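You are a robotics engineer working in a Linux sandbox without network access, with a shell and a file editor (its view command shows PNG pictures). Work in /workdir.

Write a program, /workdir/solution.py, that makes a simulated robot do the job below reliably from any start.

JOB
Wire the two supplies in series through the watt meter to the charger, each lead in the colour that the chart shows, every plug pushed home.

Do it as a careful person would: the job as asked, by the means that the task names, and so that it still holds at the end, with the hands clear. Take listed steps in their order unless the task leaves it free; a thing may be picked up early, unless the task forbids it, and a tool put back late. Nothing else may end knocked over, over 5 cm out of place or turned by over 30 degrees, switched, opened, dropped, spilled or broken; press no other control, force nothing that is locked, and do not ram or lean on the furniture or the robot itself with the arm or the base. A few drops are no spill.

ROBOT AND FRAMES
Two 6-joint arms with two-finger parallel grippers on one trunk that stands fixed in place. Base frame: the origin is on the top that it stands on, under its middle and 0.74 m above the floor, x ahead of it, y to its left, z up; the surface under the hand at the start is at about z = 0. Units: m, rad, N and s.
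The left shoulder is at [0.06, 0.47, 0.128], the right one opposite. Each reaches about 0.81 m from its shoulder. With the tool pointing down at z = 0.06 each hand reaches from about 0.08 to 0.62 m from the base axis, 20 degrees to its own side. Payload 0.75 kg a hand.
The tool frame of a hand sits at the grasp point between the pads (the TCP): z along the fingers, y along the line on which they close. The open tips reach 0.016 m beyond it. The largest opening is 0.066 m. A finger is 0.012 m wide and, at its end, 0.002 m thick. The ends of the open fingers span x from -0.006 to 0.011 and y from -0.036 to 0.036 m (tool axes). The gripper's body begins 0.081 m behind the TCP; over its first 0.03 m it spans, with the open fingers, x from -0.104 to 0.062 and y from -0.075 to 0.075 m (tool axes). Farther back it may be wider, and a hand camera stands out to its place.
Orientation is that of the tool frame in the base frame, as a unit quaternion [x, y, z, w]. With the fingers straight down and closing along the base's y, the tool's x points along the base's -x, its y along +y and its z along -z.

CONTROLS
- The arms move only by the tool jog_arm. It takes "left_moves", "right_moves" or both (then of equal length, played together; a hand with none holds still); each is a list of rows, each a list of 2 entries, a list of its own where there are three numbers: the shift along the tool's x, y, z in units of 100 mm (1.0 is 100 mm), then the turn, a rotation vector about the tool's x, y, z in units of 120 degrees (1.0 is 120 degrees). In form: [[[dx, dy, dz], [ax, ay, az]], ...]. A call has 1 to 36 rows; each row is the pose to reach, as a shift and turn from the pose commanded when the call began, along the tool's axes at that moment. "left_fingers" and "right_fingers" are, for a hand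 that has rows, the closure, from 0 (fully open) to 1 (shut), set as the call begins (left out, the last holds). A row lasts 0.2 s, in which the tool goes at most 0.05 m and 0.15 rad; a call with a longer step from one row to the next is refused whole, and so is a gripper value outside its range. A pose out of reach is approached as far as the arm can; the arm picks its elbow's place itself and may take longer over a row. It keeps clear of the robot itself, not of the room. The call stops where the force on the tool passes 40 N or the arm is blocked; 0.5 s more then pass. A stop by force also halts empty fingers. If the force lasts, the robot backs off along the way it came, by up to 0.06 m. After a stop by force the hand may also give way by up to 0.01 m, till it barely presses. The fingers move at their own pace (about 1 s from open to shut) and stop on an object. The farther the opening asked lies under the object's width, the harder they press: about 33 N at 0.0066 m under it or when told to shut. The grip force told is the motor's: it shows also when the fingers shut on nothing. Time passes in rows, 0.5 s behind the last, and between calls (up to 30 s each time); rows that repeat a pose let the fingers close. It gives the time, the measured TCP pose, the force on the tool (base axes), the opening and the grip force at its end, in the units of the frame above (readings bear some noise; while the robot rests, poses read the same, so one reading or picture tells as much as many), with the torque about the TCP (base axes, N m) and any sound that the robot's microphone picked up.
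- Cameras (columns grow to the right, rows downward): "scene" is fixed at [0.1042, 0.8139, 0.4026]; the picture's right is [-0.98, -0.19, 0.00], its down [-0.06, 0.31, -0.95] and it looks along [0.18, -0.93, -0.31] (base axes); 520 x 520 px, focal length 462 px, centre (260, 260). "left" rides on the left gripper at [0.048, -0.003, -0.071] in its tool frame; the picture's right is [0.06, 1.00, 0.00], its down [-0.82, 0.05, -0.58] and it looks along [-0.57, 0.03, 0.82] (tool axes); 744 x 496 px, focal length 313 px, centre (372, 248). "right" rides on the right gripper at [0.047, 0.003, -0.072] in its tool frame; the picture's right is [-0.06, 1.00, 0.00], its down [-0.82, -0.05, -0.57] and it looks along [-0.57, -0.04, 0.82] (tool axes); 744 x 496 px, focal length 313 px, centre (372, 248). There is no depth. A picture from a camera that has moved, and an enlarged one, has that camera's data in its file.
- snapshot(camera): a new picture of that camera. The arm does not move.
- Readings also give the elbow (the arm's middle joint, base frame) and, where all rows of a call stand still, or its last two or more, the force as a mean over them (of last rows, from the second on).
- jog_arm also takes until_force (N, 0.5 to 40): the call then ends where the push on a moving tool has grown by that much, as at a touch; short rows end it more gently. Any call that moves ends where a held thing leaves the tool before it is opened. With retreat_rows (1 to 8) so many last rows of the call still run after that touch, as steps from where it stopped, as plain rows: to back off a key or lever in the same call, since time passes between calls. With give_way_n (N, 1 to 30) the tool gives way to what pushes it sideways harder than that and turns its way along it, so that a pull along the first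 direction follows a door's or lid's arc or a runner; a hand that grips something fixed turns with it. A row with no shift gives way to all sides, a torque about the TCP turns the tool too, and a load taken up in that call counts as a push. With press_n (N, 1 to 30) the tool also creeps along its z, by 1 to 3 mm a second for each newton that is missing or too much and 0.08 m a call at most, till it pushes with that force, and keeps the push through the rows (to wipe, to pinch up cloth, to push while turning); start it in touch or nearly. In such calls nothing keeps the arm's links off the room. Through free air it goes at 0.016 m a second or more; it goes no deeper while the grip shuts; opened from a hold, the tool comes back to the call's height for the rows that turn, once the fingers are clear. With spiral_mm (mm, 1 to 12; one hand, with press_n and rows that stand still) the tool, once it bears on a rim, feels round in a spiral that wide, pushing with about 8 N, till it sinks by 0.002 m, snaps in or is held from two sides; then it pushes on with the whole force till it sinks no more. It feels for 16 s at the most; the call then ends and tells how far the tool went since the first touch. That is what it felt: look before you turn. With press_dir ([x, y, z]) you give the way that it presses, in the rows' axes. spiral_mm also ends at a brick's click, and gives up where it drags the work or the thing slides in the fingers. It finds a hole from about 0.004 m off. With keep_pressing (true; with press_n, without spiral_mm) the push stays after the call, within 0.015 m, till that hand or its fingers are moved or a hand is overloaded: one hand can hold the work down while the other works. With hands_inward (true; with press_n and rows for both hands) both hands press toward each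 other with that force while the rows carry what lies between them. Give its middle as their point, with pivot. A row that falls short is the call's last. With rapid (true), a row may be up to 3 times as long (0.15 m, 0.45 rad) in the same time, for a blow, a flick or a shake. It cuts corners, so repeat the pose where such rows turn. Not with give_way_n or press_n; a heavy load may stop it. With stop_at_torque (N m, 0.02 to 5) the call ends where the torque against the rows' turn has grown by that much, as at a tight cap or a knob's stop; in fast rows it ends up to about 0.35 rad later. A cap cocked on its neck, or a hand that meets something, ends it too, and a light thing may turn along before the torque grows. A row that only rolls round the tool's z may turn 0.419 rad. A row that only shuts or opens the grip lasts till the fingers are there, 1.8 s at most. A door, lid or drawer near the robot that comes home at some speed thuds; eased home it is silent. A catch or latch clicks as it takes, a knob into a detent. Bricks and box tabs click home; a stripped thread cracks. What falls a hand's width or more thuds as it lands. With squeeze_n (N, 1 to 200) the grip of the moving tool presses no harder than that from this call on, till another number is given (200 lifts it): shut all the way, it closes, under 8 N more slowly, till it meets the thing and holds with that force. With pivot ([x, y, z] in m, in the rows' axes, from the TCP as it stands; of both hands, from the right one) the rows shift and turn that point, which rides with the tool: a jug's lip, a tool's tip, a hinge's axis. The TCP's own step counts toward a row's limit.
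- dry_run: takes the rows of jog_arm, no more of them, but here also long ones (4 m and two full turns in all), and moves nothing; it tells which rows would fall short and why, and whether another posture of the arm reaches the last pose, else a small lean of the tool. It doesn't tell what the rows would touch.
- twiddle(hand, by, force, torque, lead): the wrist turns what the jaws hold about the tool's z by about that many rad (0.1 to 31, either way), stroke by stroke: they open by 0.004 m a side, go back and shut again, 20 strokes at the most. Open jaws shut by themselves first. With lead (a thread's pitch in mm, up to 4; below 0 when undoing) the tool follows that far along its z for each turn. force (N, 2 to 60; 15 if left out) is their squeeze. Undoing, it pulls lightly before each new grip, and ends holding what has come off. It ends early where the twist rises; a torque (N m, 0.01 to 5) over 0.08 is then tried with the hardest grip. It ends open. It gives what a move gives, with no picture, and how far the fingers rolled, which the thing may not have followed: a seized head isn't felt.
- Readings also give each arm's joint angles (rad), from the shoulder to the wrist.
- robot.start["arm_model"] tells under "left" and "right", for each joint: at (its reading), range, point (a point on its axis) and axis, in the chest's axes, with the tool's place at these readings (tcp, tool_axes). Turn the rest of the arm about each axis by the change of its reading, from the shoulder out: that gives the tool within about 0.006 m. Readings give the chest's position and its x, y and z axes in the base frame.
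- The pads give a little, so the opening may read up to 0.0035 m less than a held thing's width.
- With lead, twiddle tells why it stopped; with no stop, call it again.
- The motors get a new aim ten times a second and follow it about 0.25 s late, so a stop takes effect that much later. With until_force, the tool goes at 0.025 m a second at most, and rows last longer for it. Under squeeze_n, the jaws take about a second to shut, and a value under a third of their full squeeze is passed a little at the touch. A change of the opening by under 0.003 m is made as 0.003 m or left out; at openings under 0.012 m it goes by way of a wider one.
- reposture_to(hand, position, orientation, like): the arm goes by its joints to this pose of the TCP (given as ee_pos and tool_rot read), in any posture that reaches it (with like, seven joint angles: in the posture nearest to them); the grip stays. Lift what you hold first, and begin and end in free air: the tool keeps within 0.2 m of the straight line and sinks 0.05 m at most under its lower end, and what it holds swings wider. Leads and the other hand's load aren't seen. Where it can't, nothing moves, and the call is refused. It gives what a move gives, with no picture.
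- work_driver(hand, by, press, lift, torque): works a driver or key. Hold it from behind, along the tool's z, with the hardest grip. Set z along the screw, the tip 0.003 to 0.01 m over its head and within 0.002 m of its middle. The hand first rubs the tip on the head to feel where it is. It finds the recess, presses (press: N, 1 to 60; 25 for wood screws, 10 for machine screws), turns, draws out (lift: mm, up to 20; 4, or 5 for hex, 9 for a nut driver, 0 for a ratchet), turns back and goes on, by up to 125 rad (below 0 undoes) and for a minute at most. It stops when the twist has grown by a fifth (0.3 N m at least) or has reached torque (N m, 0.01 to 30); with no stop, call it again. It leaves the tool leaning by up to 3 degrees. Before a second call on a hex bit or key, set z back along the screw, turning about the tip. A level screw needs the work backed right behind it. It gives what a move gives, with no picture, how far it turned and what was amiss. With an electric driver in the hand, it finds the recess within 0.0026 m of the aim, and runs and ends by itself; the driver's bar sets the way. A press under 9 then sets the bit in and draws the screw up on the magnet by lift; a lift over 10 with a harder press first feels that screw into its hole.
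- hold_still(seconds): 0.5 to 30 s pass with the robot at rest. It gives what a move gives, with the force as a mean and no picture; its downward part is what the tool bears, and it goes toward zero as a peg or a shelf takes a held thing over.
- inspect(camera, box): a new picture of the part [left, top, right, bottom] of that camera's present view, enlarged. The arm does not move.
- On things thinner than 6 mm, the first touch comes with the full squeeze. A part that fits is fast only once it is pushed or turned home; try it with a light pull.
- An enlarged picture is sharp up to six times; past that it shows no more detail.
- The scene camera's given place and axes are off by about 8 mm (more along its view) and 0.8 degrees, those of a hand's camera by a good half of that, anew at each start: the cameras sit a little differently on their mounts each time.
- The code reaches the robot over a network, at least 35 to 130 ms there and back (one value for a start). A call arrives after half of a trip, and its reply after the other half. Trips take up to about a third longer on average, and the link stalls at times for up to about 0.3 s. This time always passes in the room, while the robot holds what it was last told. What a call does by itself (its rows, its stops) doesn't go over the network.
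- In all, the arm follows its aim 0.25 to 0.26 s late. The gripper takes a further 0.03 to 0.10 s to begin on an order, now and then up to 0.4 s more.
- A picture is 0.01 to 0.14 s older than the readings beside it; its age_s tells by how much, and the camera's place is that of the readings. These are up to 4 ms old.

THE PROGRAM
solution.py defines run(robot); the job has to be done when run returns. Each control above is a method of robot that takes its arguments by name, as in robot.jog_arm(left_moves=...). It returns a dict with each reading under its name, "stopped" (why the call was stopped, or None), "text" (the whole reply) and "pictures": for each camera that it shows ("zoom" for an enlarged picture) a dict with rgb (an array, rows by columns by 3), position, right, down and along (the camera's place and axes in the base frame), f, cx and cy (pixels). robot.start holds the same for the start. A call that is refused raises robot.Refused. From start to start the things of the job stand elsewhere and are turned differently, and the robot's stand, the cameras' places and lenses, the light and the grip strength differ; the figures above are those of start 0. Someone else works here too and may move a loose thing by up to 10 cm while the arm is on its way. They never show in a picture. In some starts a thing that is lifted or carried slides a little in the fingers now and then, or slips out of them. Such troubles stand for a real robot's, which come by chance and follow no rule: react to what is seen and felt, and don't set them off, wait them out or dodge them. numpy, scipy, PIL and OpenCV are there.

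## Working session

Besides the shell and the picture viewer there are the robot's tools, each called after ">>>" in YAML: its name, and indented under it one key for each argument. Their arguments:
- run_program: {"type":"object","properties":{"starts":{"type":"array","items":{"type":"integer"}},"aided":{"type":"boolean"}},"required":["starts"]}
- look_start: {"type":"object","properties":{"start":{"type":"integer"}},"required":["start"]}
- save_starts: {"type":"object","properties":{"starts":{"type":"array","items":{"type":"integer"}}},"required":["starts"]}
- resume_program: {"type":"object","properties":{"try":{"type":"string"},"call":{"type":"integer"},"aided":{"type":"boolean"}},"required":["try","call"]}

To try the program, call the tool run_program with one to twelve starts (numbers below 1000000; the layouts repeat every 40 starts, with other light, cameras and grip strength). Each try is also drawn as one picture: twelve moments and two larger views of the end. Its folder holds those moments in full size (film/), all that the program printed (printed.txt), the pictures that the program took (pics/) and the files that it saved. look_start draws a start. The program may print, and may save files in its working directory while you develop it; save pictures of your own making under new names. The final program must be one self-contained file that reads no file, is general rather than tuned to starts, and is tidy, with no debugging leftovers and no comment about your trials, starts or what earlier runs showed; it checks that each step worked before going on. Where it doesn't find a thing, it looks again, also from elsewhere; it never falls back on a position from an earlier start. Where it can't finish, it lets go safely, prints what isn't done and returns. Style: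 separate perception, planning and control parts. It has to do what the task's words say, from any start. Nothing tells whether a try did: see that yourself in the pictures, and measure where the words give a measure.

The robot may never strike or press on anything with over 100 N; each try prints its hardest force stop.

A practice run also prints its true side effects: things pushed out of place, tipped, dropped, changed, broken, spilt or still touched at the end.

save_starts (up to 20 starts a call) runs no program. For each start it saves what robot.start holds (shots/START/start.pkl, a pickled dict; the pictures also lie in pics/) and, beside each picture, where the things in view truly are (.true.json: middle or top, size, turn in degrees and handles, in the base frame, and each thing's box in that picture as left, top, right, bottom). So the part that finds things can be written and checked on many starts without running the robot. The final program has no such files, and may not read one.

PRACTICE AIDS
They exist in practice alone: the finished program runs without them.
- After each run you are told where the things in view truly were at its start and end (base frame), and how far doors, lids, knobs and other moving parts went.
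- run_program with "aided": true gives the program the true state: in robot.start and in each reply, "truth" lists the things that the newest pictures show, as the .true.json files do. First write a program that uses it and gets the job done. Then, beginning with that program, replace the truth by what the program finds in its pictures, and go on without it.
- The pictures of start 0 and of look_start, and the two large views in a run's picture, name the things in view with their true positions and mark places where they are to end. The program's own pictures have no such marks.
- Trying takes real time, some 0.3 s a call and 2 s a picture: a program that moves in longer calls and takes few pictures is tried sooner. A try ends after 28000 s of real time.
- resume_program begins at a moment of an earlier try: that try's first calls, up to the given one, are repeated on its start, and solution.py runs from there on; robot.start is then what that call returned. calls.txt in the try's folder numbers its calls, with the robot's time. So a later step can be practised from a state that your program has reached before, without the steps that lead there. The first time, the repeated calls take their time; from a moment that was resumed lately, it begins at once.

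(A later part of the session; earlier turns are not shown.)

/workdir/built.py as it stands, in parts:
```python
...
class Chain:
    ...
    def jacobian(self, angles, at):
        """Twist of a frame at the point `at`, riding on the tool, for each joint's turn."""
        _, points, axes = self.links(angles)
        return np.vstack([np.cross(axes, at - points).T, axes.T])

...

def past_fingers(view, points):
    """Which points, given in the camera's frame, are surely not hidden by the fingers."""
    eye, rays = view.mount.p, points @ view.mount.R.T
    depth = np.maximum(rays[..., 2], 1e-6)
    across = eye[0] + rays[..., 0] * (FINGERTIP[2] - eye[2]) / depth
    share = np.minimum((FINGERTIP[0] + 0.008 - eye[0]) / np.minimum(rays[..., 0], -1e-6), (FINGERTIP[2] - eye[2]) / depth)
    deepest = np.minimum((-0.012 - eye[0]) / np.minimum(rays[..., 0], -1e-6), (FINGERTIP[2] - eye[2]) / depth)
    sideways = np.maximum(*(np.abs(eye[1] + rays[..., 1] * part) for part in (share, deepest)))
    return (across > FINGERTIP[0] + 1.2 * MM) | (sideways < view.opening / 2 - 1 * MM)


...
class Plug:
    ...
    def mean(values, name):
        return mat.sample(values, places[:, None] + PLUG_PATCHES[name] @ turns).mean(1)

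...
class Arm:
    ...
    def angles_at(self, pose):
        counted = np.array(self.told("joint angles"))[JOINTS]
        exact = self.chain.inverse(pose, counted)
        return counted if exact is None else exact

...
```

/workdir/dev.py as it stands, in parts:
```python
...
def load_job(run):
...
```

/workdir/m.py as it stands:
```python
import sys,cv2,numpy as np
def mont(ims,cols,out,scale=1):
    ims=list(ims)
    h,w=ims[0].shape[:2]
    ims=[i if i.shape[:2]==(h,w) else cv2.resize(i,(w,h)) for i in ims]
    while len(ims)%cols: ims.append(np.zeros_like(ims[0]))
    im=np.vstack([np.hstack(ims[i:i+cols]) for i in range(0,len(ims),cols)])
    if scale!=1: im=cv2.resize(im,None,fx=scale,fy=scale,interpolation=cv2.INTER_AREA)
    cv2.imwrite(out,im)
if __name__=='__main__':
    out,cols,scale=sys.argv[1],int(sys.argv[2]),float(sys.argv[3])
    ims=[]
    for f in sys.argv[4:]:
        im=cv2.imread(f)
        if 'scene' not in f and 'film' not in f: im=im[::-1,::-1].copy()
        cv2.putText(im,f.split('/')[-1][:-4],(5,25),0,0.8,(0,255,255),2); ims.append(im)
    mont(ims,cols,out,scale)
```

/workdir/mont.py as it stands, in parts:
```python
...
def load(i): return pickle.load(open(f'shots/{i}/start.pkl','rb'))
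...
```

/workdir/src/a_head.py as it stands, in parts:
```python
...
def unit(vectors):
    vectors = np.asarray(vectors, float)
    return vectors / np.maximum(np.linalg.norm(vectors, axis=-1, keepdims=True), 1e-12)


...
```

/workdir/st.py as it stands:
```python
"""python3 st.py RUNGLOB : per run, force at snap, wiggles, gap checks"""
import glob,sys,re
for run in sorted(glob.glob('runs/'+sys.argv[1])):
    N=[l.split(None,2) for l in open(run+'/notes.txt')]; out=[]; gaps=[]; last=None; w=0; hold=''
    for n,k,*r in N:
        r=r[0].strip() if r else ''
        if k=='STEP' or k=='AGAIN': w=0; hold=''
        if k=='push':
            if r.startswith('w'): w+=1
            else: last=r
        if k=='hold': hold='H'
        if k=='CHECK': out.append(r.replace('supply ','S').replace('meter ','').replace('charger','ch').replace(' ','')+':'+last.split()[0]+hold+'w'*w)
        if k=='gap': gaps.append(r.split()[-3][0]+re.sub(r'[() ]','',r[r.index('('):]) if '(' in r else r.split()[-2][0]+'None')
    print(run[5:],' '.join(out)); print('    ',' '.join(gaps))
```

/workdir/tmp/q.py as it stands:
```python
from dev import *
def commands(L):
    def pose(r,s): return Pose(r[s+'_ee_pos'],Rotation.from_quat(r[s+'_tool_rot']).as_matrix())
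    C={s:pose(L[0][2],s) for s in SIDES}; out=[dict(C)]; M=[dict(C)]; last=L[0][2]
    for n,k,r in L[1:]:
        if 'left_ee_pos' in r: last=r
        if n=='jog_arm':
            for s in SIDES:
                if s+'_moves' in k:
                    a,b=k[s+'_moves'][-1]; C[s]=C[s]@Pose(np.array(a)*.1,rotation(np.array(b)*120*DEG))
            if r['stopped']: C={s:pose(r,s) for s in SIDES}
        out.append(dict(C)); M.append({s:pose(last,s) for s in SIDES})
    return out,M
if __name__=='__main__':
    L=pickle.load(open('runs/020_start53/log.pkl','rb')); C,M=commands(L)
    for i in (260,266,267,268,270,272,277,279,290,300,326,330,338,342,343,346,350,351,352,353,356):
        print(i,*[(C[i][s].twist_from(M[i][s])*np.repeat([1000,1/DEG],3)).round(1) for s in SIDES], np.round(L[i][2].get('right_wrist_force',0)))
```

View /workdir/tmp/a.png

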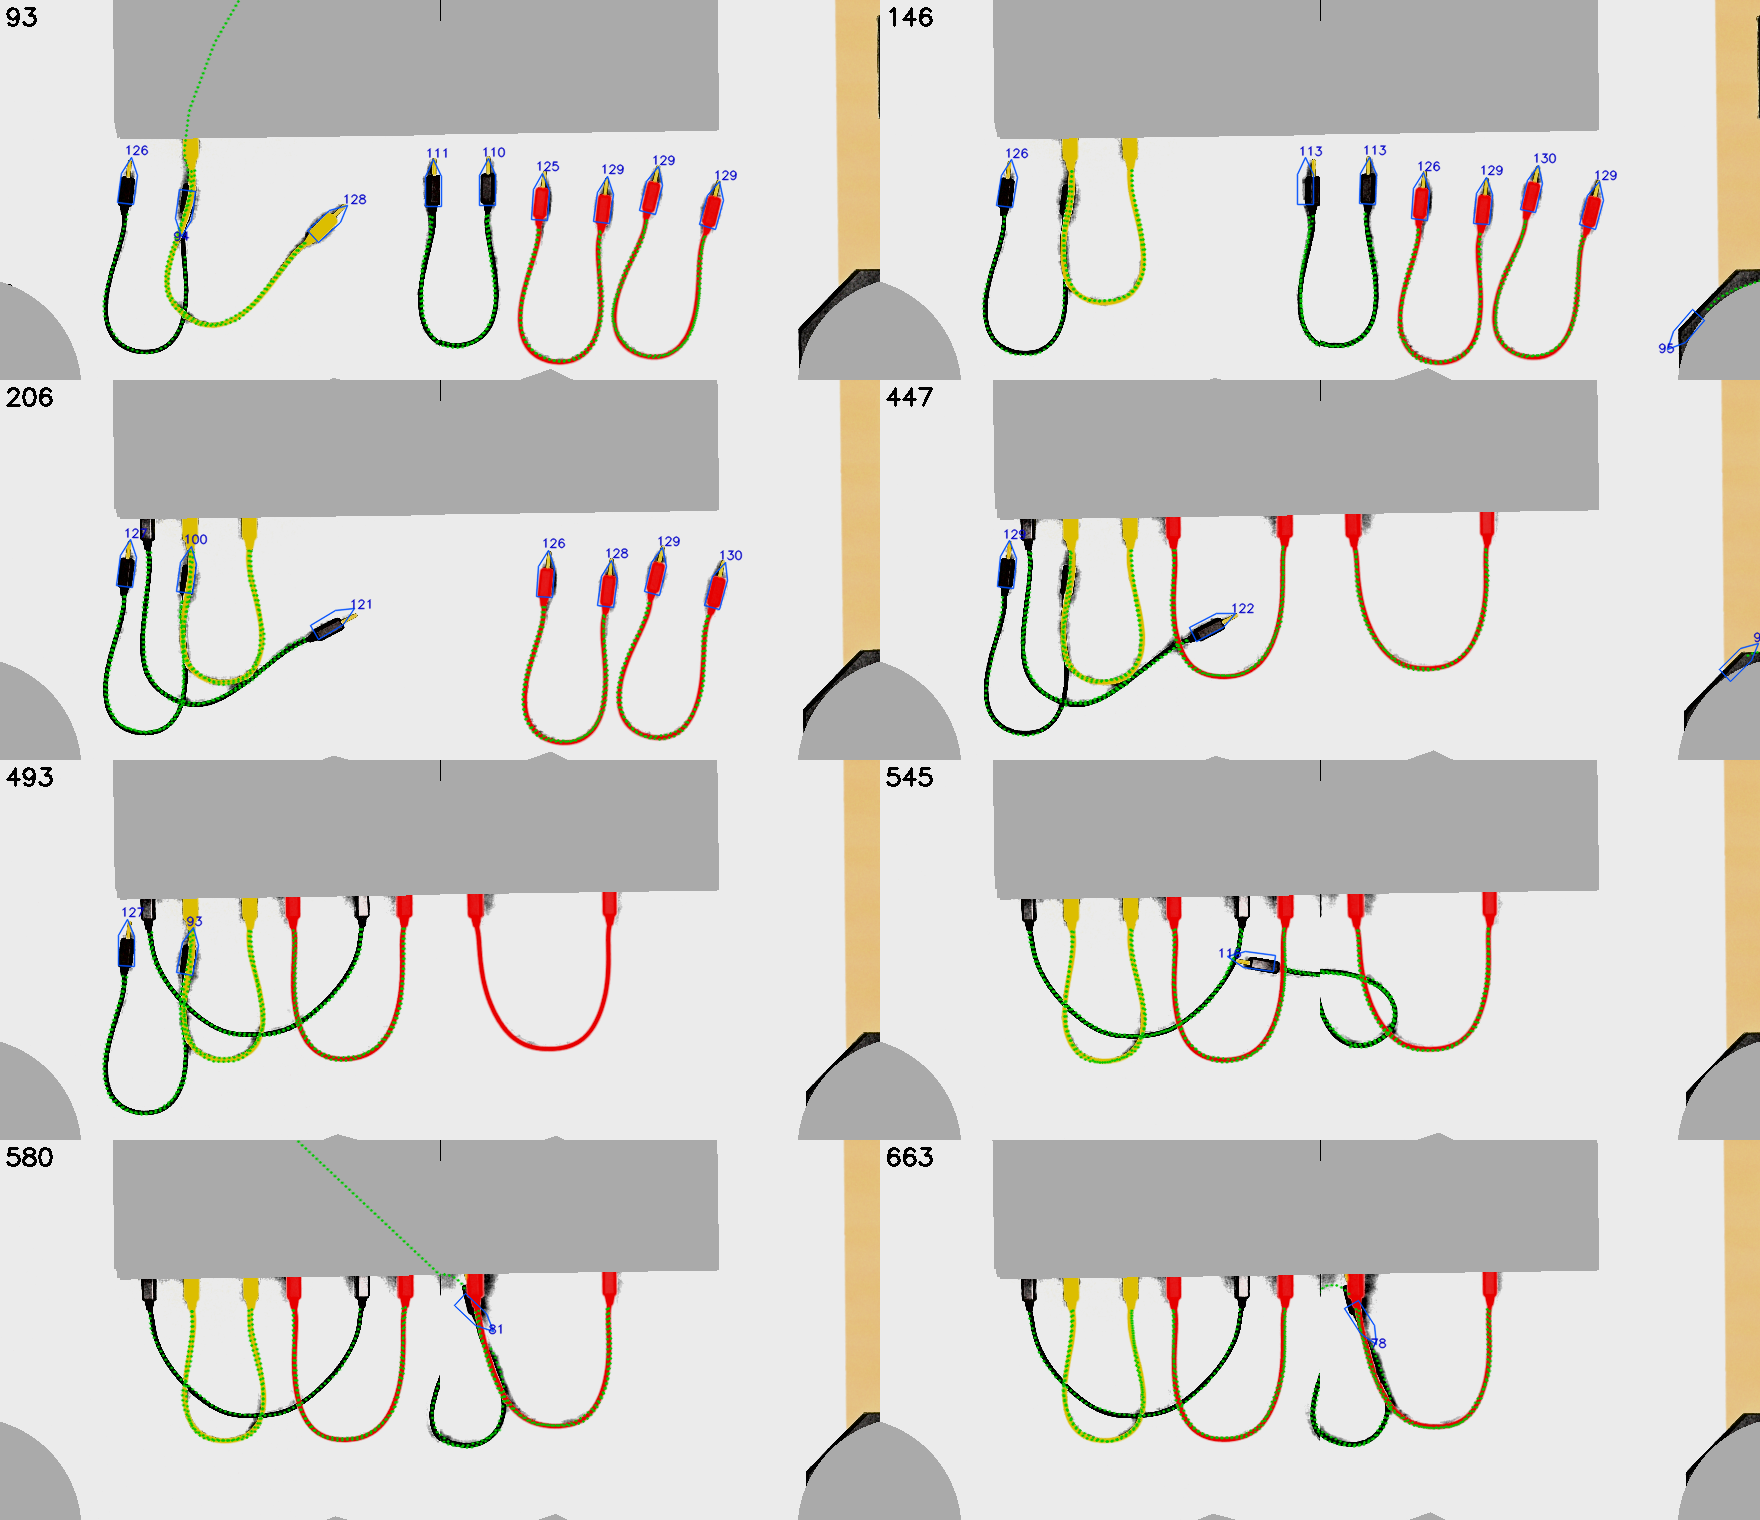

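```bash
cd /workdir && cat > tmp/x.py <<'EOF'
import glob,re,numpy as np
np.set_printoptions(suppress=True,linewidth=200,precision=2)
R=[]
for f in sorted(glob.glob('runs/03[14]_*/notes.txt')+glob.glob('runs/021_*/notes.txt')):
    S=[l for l in open(f) if 'STEP' in l or 'SETBACK' in l]
    for a,b in zip(S,S[1:]):
        if 'drag' in a and 'STEP' in b and a.split()[3]==b.split()[3]:
            A=[np.array(x.split(),float) for x in re.findall(r'\[([-\d. ]+)\]',a)]; B=np.array(re.findall(r'\[([-\d. ]+)\]',b)[0].split(),float)
            yaw=np.radians(float(a.split(']')[1].split()[0])); p,g,s=A[:3]; d=B-p
            tail=p-25*np.array([np.cos(yaw),np.sin(yaw)]); to=(g+s-tail); ex=np.linalg.norm(to)-np.linalg.norm(g-tail)
            if np.linalg.norm(d)<150: R.append([np.linalg.norm(s),np.linalg.norm(g-tail),ex,d@to/np.linalg.norm(to),np.linalg.norm(d-s),np.linalg.norm(d-.6*s),np.linalg.norm(d-max(ex,0)*to/np.linalg.norm(to)),np.linalg.norm(d-.8*max(ex,0)*to/np.linalg.norm(to)),np.linalg.norm(d), d@s/np.linalg.norm(s)])
R=np.array(R); print(len(R),'shift,len,excess,along,err(s),err(.6s),err(tractrix),err(.8tr),|d|,d.s'); print(np.median(R,0)); print(R.mean(0))
for lo,hi in ((0,40),(40,70),(70,200)):
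    m=(R[:,0]>lo)&(R[:,0]<hi); print(m.sum(),np.median(R[m],0))
EOF
python3 - < tmp/x.py; for f in runs/034_*; do echo -n "$f "; grep -c "drag" $f/notes.txt; done | tr '\n' ' '; grep -h snag runs/034_*/notes.txt runs/031_*/notes.txt| grep -v SETB; python3 st.py '034_*' | tail -15
```

```text
77 shift,len,excess,along,err(s),err(.6s),err(tractrix),err(.8tr),|d|,d.s
[34.99 45.54 34.32 25.85 21.84 18.2  20.85 20.72 32.02 30.01]
[46.77 58.87 31.16 30.53 24.6  25.01 25.31 25.6  41.78 35.37]
51 [34.48 35.03 32.53 21.51 19.04 14.09 18.69 17.24 26.52 22.26]
18 [60.02 69.87 52.42 51.85 32.8  40.62 36.24 40.47 57.72 55.81]
8 [90.05 95.96 76.73 76.77 22.88 35.14 23.51 29.89 86.86 85.37]
runs/034_start208 6 runs/034_start211 7 runs/034_start212 0 runs/034_start215 4 runs/034_start217 0 runs/034_start219 4 runs/034_start220 4 runs/034_start222 2 runs/034_start228 6 runs/034_start229 5 runs/034_start231 2 runs/034_start247 10 592 snag [9.0 -3.0 -3.0] [240.4 11.4 45.7]
614 snag [10.0 -5.0 -3.0] [241.9 11.9 44.1]
672 snag [6.0 -5.0 -1.0] [174.5 -48.2 23.4]
382 snag [3.0 -18.0 1.0] [204.5 -60.1 79.1]
407 snag [2.0 -16.0 -1.0] [200.0 -67.4 71.5]
632 snag [-2.0 -12.0 -0.0] [131.4 53.7 23.1]
649 snag [-2.0 -15.0 1.0] [128.3 46.7 25.1]
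722 snag [-4.0 12.0 -1.0] [209.4 -47.9 21.0]
740 snag [3.0 18.0 0.0] [174.1 -19.2 17.6]
     b0.69,-0.7 b0.72,-0.1 y0.99,0.1 y0.99,0.2 r0.82,0.6 r0.73,0.4 b0.39,0.6 b0.74,-0.7 r0.8,-0.2 r0.74,-0.3 b0.73,-0.1 y1.0,0.5 y0.99,0.2 r0.81,0.6 b0.76,-0.3 r0.76,0.2 b0.77,-0.5 r0.78,-0.1 b0.49,0.7 r0.78,-0.7
034_start219 S1+:27.5Hw S2-:20w S1-:22.5Hw in-:17.5w ch-:22.5Hw out-:20w S2+:20w in+:25w out+:17.5w ch+:22.5Hw
     y0.98,0.2 y0.97,0.2 b0.73,-0.4 b0.71,-0.9 b0.55,-0.4 b0.73,-0.7 r0.81,0.8 r0.78,-0.3 r0.81,-0.2 r0.82,-0.1 b0.79,0.4 y0.95,0.5 y0.98,0.2 r0.85,0.7 b0.74,-0.5 r0.73,-0.2 b0.67,-0.4 r0.77,-0.2 b0.43,-0.5 r0.75,-0.2
034_start220 S1+:30-rockHww S2-:15w S2+:22.5w in+:15w ch-:25Hw out-:17.5w out+:15w ch+:25Hw S1-:15w in-:25w
     y0.99,1.0 y1.0,1.3 r0.8,0.8 r0.74,-0.0 b0.43,-0.7 b0.7,0.1 r0.71,-0.2 r0.77,0.8 b0.63,-0.8 b0.65,-0.7 b0.67,-0.5 y1.0,1.3 y1.0,1.1 r0.76,1.0 b0.71,-0.5 r0.72,-0.3 b0.72,0.4 r0.69,-0.5 b0.4,-0.4 r0.73,0.4
034_start222 in-:25ww S1-:20Hww S1+:15w S2-:15w S2+:15w in+:25w out+:27.5ww ch+:17.5w ch-:15w out-:22.5w
     b0.68,-1.0 b0.72,-0.7 y1.0,0.6 y0.99,0.3 r0.11,-2.8 r0.12,-2.8 r0.77,-0.4 r0.79,0.6 r0.8,-0.5 r0.72,0.0 b0.39,-0.6 b0.72,-0.6 b0.73,-0.6 y0.98,0.6 y0.98,0.1 r0.77,-0.5 b0.66,-0.4 r0.62,0.2 b0.53,-1.0 r0.79,-0.4 b0.4,-2.6 r0.78,-0.4
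034_start228 S1+:25Hw S2-:27.5Hw S1-:20Hww S2+:22.5w in+:27.5-rockw out+:27.5Hw ch+:22.5Hw in-:27.5ww out-:22.5w ch-:22.5Hwww
     y1.0,0.5 y1.0,0.3 b0.68,-0.7 r0.78,-0.2 r0.8,-0.4 r0.77,-0.4 r0.77,-0.2 b0.68,-0.7 b0.7,-0.8 b0.57,-0.1 y0.99,0.5 y1.0,0.4 r0.77,-0.1 b0.77,-0.4 r0.75,-0.2 b0.66,-0.2 r0.76,-0.3 b0.11,-2.6 r0.77,-0.3 b0.62,-0.0 y1.0,0.5 y1.0,0.4 r0.82,-0.1 b0.73,-0.4 r0.73,-0.3 b0.7,-0.3 r0.77,-0.3 b0.11,-2.6 r0.78,-0.4 b0.46,-0.1 b0.77,-0.2 y1.0,0.5 y0.99,0.4 r0.8,-0.1 b0.8,-0.3 r0.76,-0.2 b0.71,-0.4 r0.75,-0.4 b0.4,-0.1 r0.77,-0.3
034_start229 in-:17.5w S1-:15w S1+:22.5Hw S2-:22.5Hw S2+:20w in+:17.5w out+:25w ch+:27.5Hw ch-:17.5ww out-:22.5w
     b0.68,0.3 b0.75,-0.2 y1.0,0.5 y1.0,0.5 r0.75,0.4 r0.79,0.1 r0.74,-0.6 r0.76,-0.4 b0.42,0.3 b0.56,-0.3 b0.75,0.3 y1.0,0.7 y1.0,0.6 r0.74,0.6 b0.78,0.8 r0.71,-0.3 b0.68,-0.1 r0.72,-0.2 b0.5,0.5 r0.74,-0.4
034_start231 S1+:25Hww S2-:17.5w ch-:22.5Hw out-:27.5w S2+:32.5Hww in+:12.5w out+:22.5w ch+:20w S1-:17.5w in-:25w
     y0.99,0.6 y0.98,0.3 b0.45,-0.7 b0.66,-0.8 r0.78,-0.3 r0.78,-0.0 r0.79,-0.1 r0.77,0.1 b0.66,-0.6 b0.76,-0.4 b0.62,-0.1 y0.96,0.4 y0.99,0.2 r0.67,0.1 b0.74,-0.6 r0.77,0.3 b0.69,-0.5 r0.77,-0.4 b0.38,-0.5 r0.8,-0.3
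034_start247 in-:27.5w S1-:20Hw S1+:22.5Hw S2-:17.5w S2+:17.5w in+:15w out+:15w ch+:22.5Hw ch-:22.5Hw out-:25w
     b0.74,-1.0 b0.7,-1.0 y1.0,0.3 y1.0,0.5 r0.11,-2.9 r0.11,-2.8 r0.78,-0.4 r0.76,-0.3 r0.78,0.0 r0.79,-0.1 b0.45,-0.5 b0.67,-0.7 b0.67,-0.3 y1.0,0.2 y0.98,0.4 r0.73,-0.2 b0.62,-0.3 r0.75,-0.4 b0.76,-0.6 r0.81,-0.3 b0.48,-0.2 r0.79,-0.3
```

```bash
cd /workdir && cat > tmp/x.py <<'EOF'
from dev import *
exec(open('tmp/q.py').read().split("if __name__")[0])
run='runs/034_start247'; job,vs,L=load_job(run); C,M=commands(L); H={h.side:h for h in job.hands}
for side,rng in (('left',range(372,386)),('right',range(625,635)),('right',range(662,676)),('left',range(716,724)),('left',range(425,440))):
    for i in rng:
        n,k,r=L[i]
        if n=='jog_arm' and side+'_moves' in k:
            job.robot.reading=r; a=H[side].arm; q=a.angles; w=np.r_[r[side+'_wrist_force'],r[side+'_ft_torque']]
            print(i,side[0],(a.pose.p*1000).round(),w[:3].round(),'tau',(w@a.chain.jacobian(q,a.pose.p)).round(1),'K*lag',((a.angles_at(C[i][side])-q)*JOINT_STIFFNESS).round(1),'q3 %.2f'%q[2])
    print()
EOF
python3 - < tmp/x.py
```

```text
372 l [206. -65.  86.] [-2.  8. -0.] tau [-0.3  0.6  1.7  0.1  1.6  0. ] K*lag [-1.1 -5.7  7.5  0.9 -2.2  0. ] q3 0.66
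374 l [216. -72.  38.] [ 2. -8.  2.] tau [ 0.1 -1.5 -2.1 -0.2 -1.5 -0. ] K*lag [-0.4 -3.6  2.5  0.8 -0.5  0. ] q3 0.76
376 l [216. -68.  18.] [-4. 14. -1.] tau [-0.3  2.1  3.8  0.3  2.9  0. ] K*lag [-0.1 -2.8  2.6  0.9 -1.2  0. ] q3 0.81
377 l [216. -69.  18.] [-0.  7.  0.] tau [-0.8  0.7  1.6 -0.1  1.4 -0. ] K*lag [-0.1 -3.1  3.1  0.9 -1.3  0. ] q3 0.81
378 l [200. -82.  18.] [  2. -15.   3.] tau [ 1.  -3.5 -4.3  0.  -3.   0. ] K*lag [-0.3 -6.8  6.9  1.  -1.4  0. ] q3 0.68
379 l [193. -86.  24.] [-2. 19. -0.] tau [-1.2  2.   3.9 -0.1  3.6  0. ] K*lag [-0.2 -5.4  6.3  1.4 -2.1 -0. ] q3 0.62
380 l [193. -88.  43.] [  3. -14.   2.] tau [ 0.3 -2.1 -3.2 -0.2 -2.8 -0. ] K*lag [-0.2 -5.7  2.2  0.9  0.   0. ] q3 0.57
381 l [193. -89.  82.] [-2. 12. -2.] tau [-0.5  1.4  2.1  0.   2.3 -0. ] K*lag [ -0.2 -12.6  18.8   0.9  -4.1   0.1] q3 0.33
382 l [199. -66.  77.] [  3. -18.   1.] tau [ 0.6 -1.6 -4.1 -0.1 -3.5 -0. ] K*lag [ 0.  -7.5  2.1  0.8 -0.2 -0. ] q3 0.79
383 l [193. -90.  90.] [-0.  6.  1.] tau [-0.6 -0.4  0.4 -0.2  1.1  0. ] K*lag [ -0.2 -12.   17.5   1.1  -4.    0.1] q3 0.27
384 l [193. -89.  33.] [-1.  6. -1.] tau [-0.4  1.1  1.5  0.   1.2  0. ] K*lag [-0.2 -7.8  7.4  0.7 -2.1  0. ] q3 0.61
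385 l [193. -88.  36.] [-3. 14. -2.] tau [-0.2  2.3  3.4  0.3  2.8  0.1] K*lag [-0.2 -7.6  9.2  0.7 -2.9  0. ] q3 0.60

625 r [133.  25.  79.] [0. 5. 0.] tau [ 0.2 -0.4 -1.2  0.1 -1.   0.1] K*lag [-0.4 -4.7  3.9  0.9 -0.5 -0.1] q3 0.87
627 r [140.  23.  35.] [ 1.  8. -0.] tau [-0.  -0.5 -1.9 -0.1 -1.4 -0. ] K*lag [ 0.3 -3.2  2.7  1.  -0.2 -0. ] q3 0.99
629 r [138.  19.  16.] [-1. -6.  0.] tau [-0.   0.6  1.6  0.1  1.2 -0. ] K*lag [ 0.2 -1.9  1.5  0.8 -0.7 -0. ] q3 1.03
630 r [139.  19.  16.] [ -2. -10.   0.] tau [ 0.2  1.   2.8  0.2  2.  -0. ] K*lag [ 0.2 -2.2  1.8  1.2 -0.8 -0. ] q3 1.03
631 r [134.  39.  20.] [-1. -2.  1.] tau [ 0.3 -0.2  0.2  0.2  0.3  0. ] K*lag [ 0.  -1.   1.3  0.9 -0.4 -0. ] q3 0.86
632 r [132.  49.  20.] [ -2. -12.  -0.] tau [-0.   1.4  2.8  0.1  2.2 -0. ] K*lag [ 0.  -2.3  3.7  0.9 -1.1  0. ] q3 0.74
633 r [136.  20.  16.] [0. 1. 1.] tau [ 0.1 -0.9 -0.7  0.  -0.2 -0. ] K*lag [-0.6 -2.9  4.1  1.1 -1.3 -0. ] q3 1.02
634 r [136.  21.  15.] [1. 8. 1.] tau [ 0.1 -1.2 -2.3 -0.1 -1.4 -0.1] K*lag [-0.6 -3.1  3.2  1.1 -0.4 -0. ] q3 1.03

662 r [134.  33.  35.] [ -2. -11.  -1.] tau [ 0.4  1.6  2.9  0.2  2.  -0. ] K*lag [ 0.1 -5.9  5.7  1.2 -2.  -0. ] q3 0.87
664 r [134.  32.  19.] [ -2. -13.   0.] tau [-0.3  1.2  3.3 -0.   2.5  0.1] K*lag [ 0.2 -1.9  2.4  0.8 -1.3 -0. ] q3 0.92
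665 r [134.  34.  19.] [-1. -6.  2.] tau [ 0.  -0.1  1.4  0.   1.4  0.1] K*lag [ 0.3 -2.3  3.7  0.8 -1.4 -0. ] q3 0.92
666 r [132.  56.  22.] [1. 7. 1.] tau [-0.1 -1.3 -1.8 -0.  -1.3 -0. ] K*lag [ 0.2 -3.6  4.6  0.9 -0.8 -0. ] q3 0.70
667 r [133.  57.  42.] [ 0.  2. -0.] tau [-0.1 -0.2 -0.4  0.  -0.4  0.1] K*lag [ 0.1 -5.3  5.3  1.  -0.8 -0. ] q3 0.64
668 r [133.  58.  71.] [0. 0. 2.] tau [-0.2 -0.9 -0.5 -0.   0.1 -0. ] K*lag [ 0.1 -4.4  8.6  1.  -1.6  0. ] q3 0.55
669 r [132.  55.  68.] [ 2. 13. -1.] tau [ 0.1 -0.5 -2.2 -0.  -2.6  0. ] K*lag [ 0.  -7.8  4.2  0.8 -0.8 -0. ] q3 0.53
670 r [145.  32.  66.] [-1. -4. -3.] tau [ 0.1  1.9  1.7  0.1  0.5 -0.1] K*lag [ 0.1 -5.8  2.5  1.4 -0.7 -0.1] q3 0.87
671 r [156.  12.  69.] [ 2.  4. -0.] tau [-0.3  0.  -0.9 -0.1 -0.8 -0. ] K*lag [ 0.2 -5.7  2.9  1.2 -1.2 -0. ] q3 1.07
672 r [167.  -9.  72.] [ 0.  0. -2.] tau [-0.2  0.9  0.3 -0.1 -0.3  0. ] K*lag [-0.1 -3.   0.4  1.2 -0.8 -0.1] q3 1.25
673 r [180. -28.  71.] [-0.  1. -2.] tau [ 0.4  0.6  0.1  0.1 -0.3 -0. ] K*lag [ 0.1 -1.9 -1.   0.9  0.1 -0.1] q3 1.39
674 r [190. -50.  71.] [-1. -4. -3.] tau [-0.2  1.3  1.8  0.   0.7  0.1] K*lag [-0.2 -1.  -2.4  1.  -0.1 -0.1] q3 1.52
675 r [204. -67.  73.] [ 0.  2. -2.] tau [ 0.1  0.9  0.   0.  -0.4  0.1] K*lag [-0.2 -1.9 -0.6  0.8 -0.1 -0.1] q3 1.62

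717 l [213.   9.  16.] [ 2. -4.  8.] tau [-0.  -3.9 -3.2 -0.1 -0.6 -0.2] K*lag [-0.  -0.8  1.8  1.  -0.9  0. ] q3 1.47
718 l [213.   8.  16.] [-0. -1.  4.] tau [ 0.2 -1.7 -1.1  0.1 -0.1  0. ] K*lag [-0.1 -0.8  1.7  1.1 -0.2 -0. ] q3 1.47
719 l [212.  12.  16.] [ 1. -1. -0.] tau [-0.1  0.1 -0.2 -0.1 -0.1 -0. ] K*lag [ 0.2 -2.2 -0.7  0.8  0.3 -0. ] q3 1.48
720 l [215.  -8.  16.] [0. 3. 1.] tau [-0.7  0.   0.8 -0.3  0.7  0. ] K*lag [ 0.8 -1.  -1.2  1.4  0.1 -0. ] q3 1.36
721 l [211. -34.  16.] [ 1. -5.  1.] tau [ 0.1 -0.9 -1.7  0.1 -0.9  0.1] K*lag [ 0.4 -3.9  1.7  1.2 -0.6 -0. ] q3 1.21
722 l [204. -55.  21.] [-4. 12. -1.] tau [ 0.   1.9  3.8 -0.1  2.4  0. ] K*lag [-0.4 -2.  -0.2  1.  -1.2 -0.1] q3 1.07
723 l [212.  10.  16.] [ 0. -3. -2.] tau [ 0.3  0.6 -0.5  0.1 -0.6 -0.1] K*lag [-0.2 -1.8 -0.5  0.9  0.6 -0.1] q3 1.48

426 l [198. -85.  18.] [-2. 15. -1.] tau [-0.9  2.2  3.7  0.1  3.  -0.1] K*lag [-0.4 -3.9  1.7  0.9 -0.8  0. ] q3 0.69
427 l [198. -86.  19.] [-1.  5.  0.] tau [-0.1  0.4  1.1  0.1  1.1  0.1] K*lag [-0.5 -3.7  1.8  0.9 -0.8  0. ] q3 0.69
428 l [194. -90.  26.] [-3. 18. -1.] tau [-0.9  2.3  4.1  0.1  3.6  0.1] K*lag [ 0.4 -0.2 -2.4  1.   0.3 -0. ] q3 0.64
429 l [194. -92.  46.] [  2. -12.   1.] tau [ 0.5 -1.3 -2.4  0.  -2.2 -0.1] K*lag [ 0.  -4.8  1.7  0.8  0.1  0. ] q3 0.56
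430 l [193. -90.  69.] [ 1. -6. -2.] tau [ 0.5  0.8 -0.4  0.2 -1.3 -0. ] K*lag [-0.1 -9.7  4.4  0.9 -0.8  0.1] q3 0.42
431 l [194. -66.  64.] [ 0. -8. -2.] tau [ 0.7  0.6 -1.2  0.2 -1.7  0. ] K*lag [-0.5 -6.7 -0.1  0.9 -0.2 -0. ] q3 0.82
432 l [202. -42.  72.] [-2.  6. -4.] tau [0.  2.4 2.6 0.4 1.1 0. ] K*lag [-0.1 -5.2 -0.9  0.7 -0.4 -0. ] q3 1.03
433 l [206. -22.  74.] [ 0. -6. -2.] tau [ 0.6  0.7 -1.   0.2 -1.2 -0. ] K*lag [-0.2 -5.9  1.   0.4 -0.6 -0. ] q3 1.19
434 l [212.   3.  75.] [ 1. -4. -2.] tau [ 0.4  0.9 -0.5  0.1 -0.8 -0. ] K*lag [ 0.1 -5.3  1.1  0.7 -0.7 -0. ] q3 1.35
435 l [213.  26.  75.] [ 1. -4. -2.] tau [ 0.2  0.6 -0.7  0.  -0.8  0.1] K*lag [-0.4 -4.8  0.8  0.7 -0.8 -0.1] q3 1.48
436 l [218.  50.  77.] [-1. -0. -2.] tau [ 0.3  0.7  0.4  0.3 -0.1  0.1] K*lag [-0.3 -2.4 -1.6  0.8  0.2 -0.1] q3 1.61
437 l [225.  72.  78.] [ 1. -1. -2.] tau [-0.3  0.7  0.1 -0.1 -0.3  0. ] K*lag [ 0.1 -2.3 -0.8  0.9 -0.  -0.1] q3 1.71
438 l [227.  95.  78.] [ 0. -0. -3.] tau [-0.1  1.   0.6 -0.  -0.1 -0. ] K*lag [ 0.  -1.9 -1.3  0.8  0.3 -0. ] q3 1.82
439 l [230. 119.  78.] [-1. -2. -2.] tau [ 0.5  0.5 -0.3  0.3 -0.5  0.1] K*lag [-0.4 -1.6 -2.6  1.2  0.4 -0.1] q3 1.92
```

```bash
cd /workdir && python3 - <<'EOF'
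import pickle,numpy as np
L=pickle.load(open('/workdir/runs/034_start247/log.pkl','rb'))
print(L[377][2]['text'][:900]); print([k for k in L[377][2]])
for i,(n,k,r) in enumerate(L):
    for s in ('left','right'):
        if n=='jog_arm' and s+'_moves' in k and len(k[s+'_moves'])==3 and 360<i<680:
            print(i,s,np.round(L[i-1][2].get(s+'_wrist_force',0)),np.round(r[s+'_wrist_force']),{a:np.round(b).tolist() for a,b in r.items() if 'mean' in a and s in a})
EOF
```

```text
time_s: 794.2
left_ee_pos: [0.2158, -0.0687, 0.0182]
left_tool_rot: [-0.27, 0.956, 0.024, 0.113]
left_wrist_force: [-0.5, 6.6, 0.2]
left_mean force: [-2.1, 8.54, -0.12]
left_ft_torque: [0.1, 0.04, 0.0]
left_opening: 0.0118
left_grip_force: 32.8
left_joint angles: [1.367, 0.927, 0.0, 0.806, -0.222, 1.477, 1.946]
left_elbow: [0.1159, 0.2, 0.261]
right_ee_pos: [0.2662, -0.183, 0.472]
right_tool_rot: [0.665, 0.629, 0.264, -0.305]
right_wrist_force: [0.0, 1.0, 0.3]
right_mean force: [0.18, 0.87, 0.58]
right_ft_torque: [-0.09, 0.06, -0.04]
right_opening: 0.0655
right_grip_force: 0.0
right_joint angles: [0.581, -0.166, 0.0, 1.121, 0.691, 1.653, 2.459]
right_elbow: [0.0681, -0.465, 0.4341]
left joints allow a turn about the tool's z of: [4.887, -1.047]
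chest position: [-0.0001, -0.0001, 0.1279]
chest axes: [[1.0, 0.0, 0.0], [0.0, 1.0, 0.0], [0.0, 0.0, 1.0]]
['stopped', 'text', 'time_s', 'left_ee_pos', 'left_tool_rot', 'left_wrist_force', 'left_mean force', 'left_ft_torque', 'left_opening', 'left_grip_force', 'left_joint angles', 'left_elbow', 'right_ee_pos', 'right_tool_rot', 'right_wrist_force', 'right_mean force', 'right_ft_torque', 'right_opening', 'right_grip_force', 'right_joint angles', 'right_elbow', "left joints allow a turn about the tool's z of", 'chest position', 'chest axes', 'truth', 'pictures']
377 left [-4. 14. -1.] [-0.  7.  0.] {'left_mean force': [-2.0, 9.0, -0.0]}
385 left [-1.  6. -1.] [-3. 14. -2.] {'left_mean force': [-3.0, 14.0, -2.0]}
403 left [-1.  7.  0.] [ 1. -4.  3.] {'left_mean force': [1.0, -3.0, 2.0]}
410 left [ 1. -4. -4.] [-0.  4. -3.] {'left_mean force': [-0.0, 3.0, -3.0]}
427 left [-2. 15. -1.] [-1.  5.  0.] {'left_mean force': [-2.0, 7.0, -0.0]}
456 left [-2.  3. -4.] [ 1. -3.  0.] {'left_mean force': [1.0, -1.0, -1.0]}
474 left [ 1. -3.  0.] [ 2. -5.  0.] {'left_mean force': [2.0, -4.0, 0.0]}
496 left [ 1. -3.  0.] [ 1. -1. -1.] {'left_mean force': [1.0, -2.0, -0.0]}
514 right [ 1. -0. -2.] [2. 1. 0.] {'right_mean force': [1.0, 0.0, -0.0]}
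541 right [-0. -2.  0.] [-0.  0.  0.] {'right_mean force': [-1.0, -0.0, 0.0]}
559 right [-1. -1.  1.] [-1. -0. -1.] {'right_mean force': [-1.0, -0.0, 0.0]}
592 right [-1. -2. -0.] [ 0. -1.  0.] {'right_mean force': [-1.0, -2.0, -0.0]}
609 left [1. 1. 2.] [ 1.  1. -1.] {'left_mean force': [1.0, 1.0, 1.0]}
615 left [ 0.  1. -2.] [ 0. -1. -3.] {'left_mean force': [1.0, -1.0, -3.0]}
630 right [-1. -6.  0.] [ -2. -10.   0.] {'right_mean force': [-1.0, -10.0, 0.0]}
634 right [0. 1. 1.] [1. 8. 1.] {'right_mean force': [0.0, 4.0, 0.0]}
648 right [ 1. -1.  0.] [-1. -1. -0.] {'right_mean force': [0.0, -1.0, -0.0]}
651 right [-1. -1.  2.] [ 0. -2.  2.] {'right_mean force': [-1.0, -1.0, 2.0]}
665 right [ -2. -13.   0.] [-1. -6.  2.] {'right_mean force': [-2.0, -8.0, 0.0]}
```

```bash
cd /workdir && cat > tmp/x.py <<'EOF'
from dev import *
R=[]
for run in sorted(glob.glob('runs/03[14]_*')):
    L=pickle.load(open(run+'/log.pkl','rb')); r=type('R',(),{})(); r.start=L[0][2]; job=Job(r); H={h.side:h for h in job.hands}; last=L[0][2]
    for i,(n,k,r) in enumerate(L):
        for side in SIDES:
            m=k.get(side+'_moves') if n=='jog_arm' else None
            if m and 4<=len(m)<=8 and m[-2]==m[-3]==m[-4] and m[-1]!=m[-2] and 0.001<r[side+'_opening']<0.016 and side+'_fingers' not in k:
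                job.robot.reading=r; a=H[side].arm; q=np.array(r[side+'_joint angles'])[JOINTS]; w=np.r_[r[side+'_wrist_force'],r[side+'_ft_torque']]
                d=unit(np.subtract(r[side+'_ee_pos'],last[side+'_ee_pos']))
                R.append(np.r_[q[2],-w[:3]@d,np.abs(w@a.chain.jacobian(q,a.pose.p)),int(run[14:])])
        if 'left_ee_pos' in r: last=r
R=np.array(R); pickle.dump(R,open('tmp/carry2.pkl','wb'))
for lo,hi in ((0,.7),(.7,.9),(.9,1.1),(1.1,1.3),(1.3,1.5),(1.5,1.8),(1.8,3)):
    m=(R[:,0]>lo)&(R[:,0]<=hi); print(lo,hi,m.sum(),'p98',np.percentile(R[m,1:8],98,axis=0),'max',R[m,1:8].max(0))
EOF
python3 - < tmp/x.py
```

```text
0 0.7 1 p98 [2.1  0.1  0.68 1.21 0.27 1.02 0.1 ] max [2.1  0.1  0.68 1.21 0.27 1.02 0.1 ]
0.7 0.9 3 p98 [1.91 0.78 1.96 3.06 0.18 2.06 0.09] max [1.92 0.78 1.98 3.08 0.18 2.07 0.09]
0.9 1.1 6 p98 [10.94  0.76  1.59  3.22  0.21  2.31  0.09] max [11.04  0.79  1.64  3.3   0.21  2.32  0.09]
1.1 1.3 6 p98 [6.18 0.61 1.27 3.23 0.36 2.08 0.12] max [6.57 0.62 1.27 3.34 0.36 2.16 0.13]
1.3 1.5 16 p98 [8.93 0.67 1.33 3.28 0.45 1.98 0.14] max [10.93  0.73  1.36  3.42  0.49  2.11  0.15]
1.5 1.8 18 p98 [2.73 0.43 0.99 1.65 0.24 1.06 0.11] max [2.8  0.44 1.02 1.81 0.25 1.15 0.12]
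1.8 3 59 p98 [3.18 0.5  0.75 1.85 0.28 0.84 0.12] max [4.38 0.62 0.85 2.22 0.3  1.27 0.14]
```

```bash
cd /workdir && sed -i 's/m\[-2\]==m\[-3\]==m\[-4\] and m\[-1\]!=m\[-2\]/np.allclose(m[-2],m[-4],atol=1e-6) and not np.allclose(m[-1],m[-2],atol=1e-6) and not np.allclose(m[0],m[-2],atol=1e-6)/' tmp/x.py && python3 - < tmp/x.py
```

```text
0 0.7 27 p98 [5.35 1.04 2.82 3.99 0.31 3.41 0.1 ] max [6.11 1.06 3.5  4.33 0.33 3.67 0.1 ]
0.7 0.9 37 p98 [16.12  1.07  2.57  4.1   0.36  3.5   0.11] max [16.15  1.19  2.68  4.22  0.41  3.59  0.11]
0.9 1.1 66 p98 [9.98 0.85 2.14 2.83 0.28 2.19 0.1 ] max [11.04  0.89  2.39  3.3   0.42  2.32  0.13]
1.1 1.3 113 p98 [8.45 0.97 1.9  3.1  0.36 2.25 0.11] max [11.65  1.15  2.21  3.96  0.48  2.46  0.13]
1.3 1.5 179 p98 [8.76 1.21 1.82 3.13 0.53 1.89 0.11] max [17.54  3.73  5.45  5.03  1.32  3.24  0.16]
1.5 1.8 374 p98 [5.51 0.75 1.23 2.31 0.3  1.26 0.12] max [7.72 2.92 1.69 2.71 1.02 1.56 0.16]
1.8 3 1095 p98 [3.9  0.6  0.9  1.97 0.31 1.   0.11] max [8.2  0.91 1.99 4.98 0.46 2.44 0.16]
```

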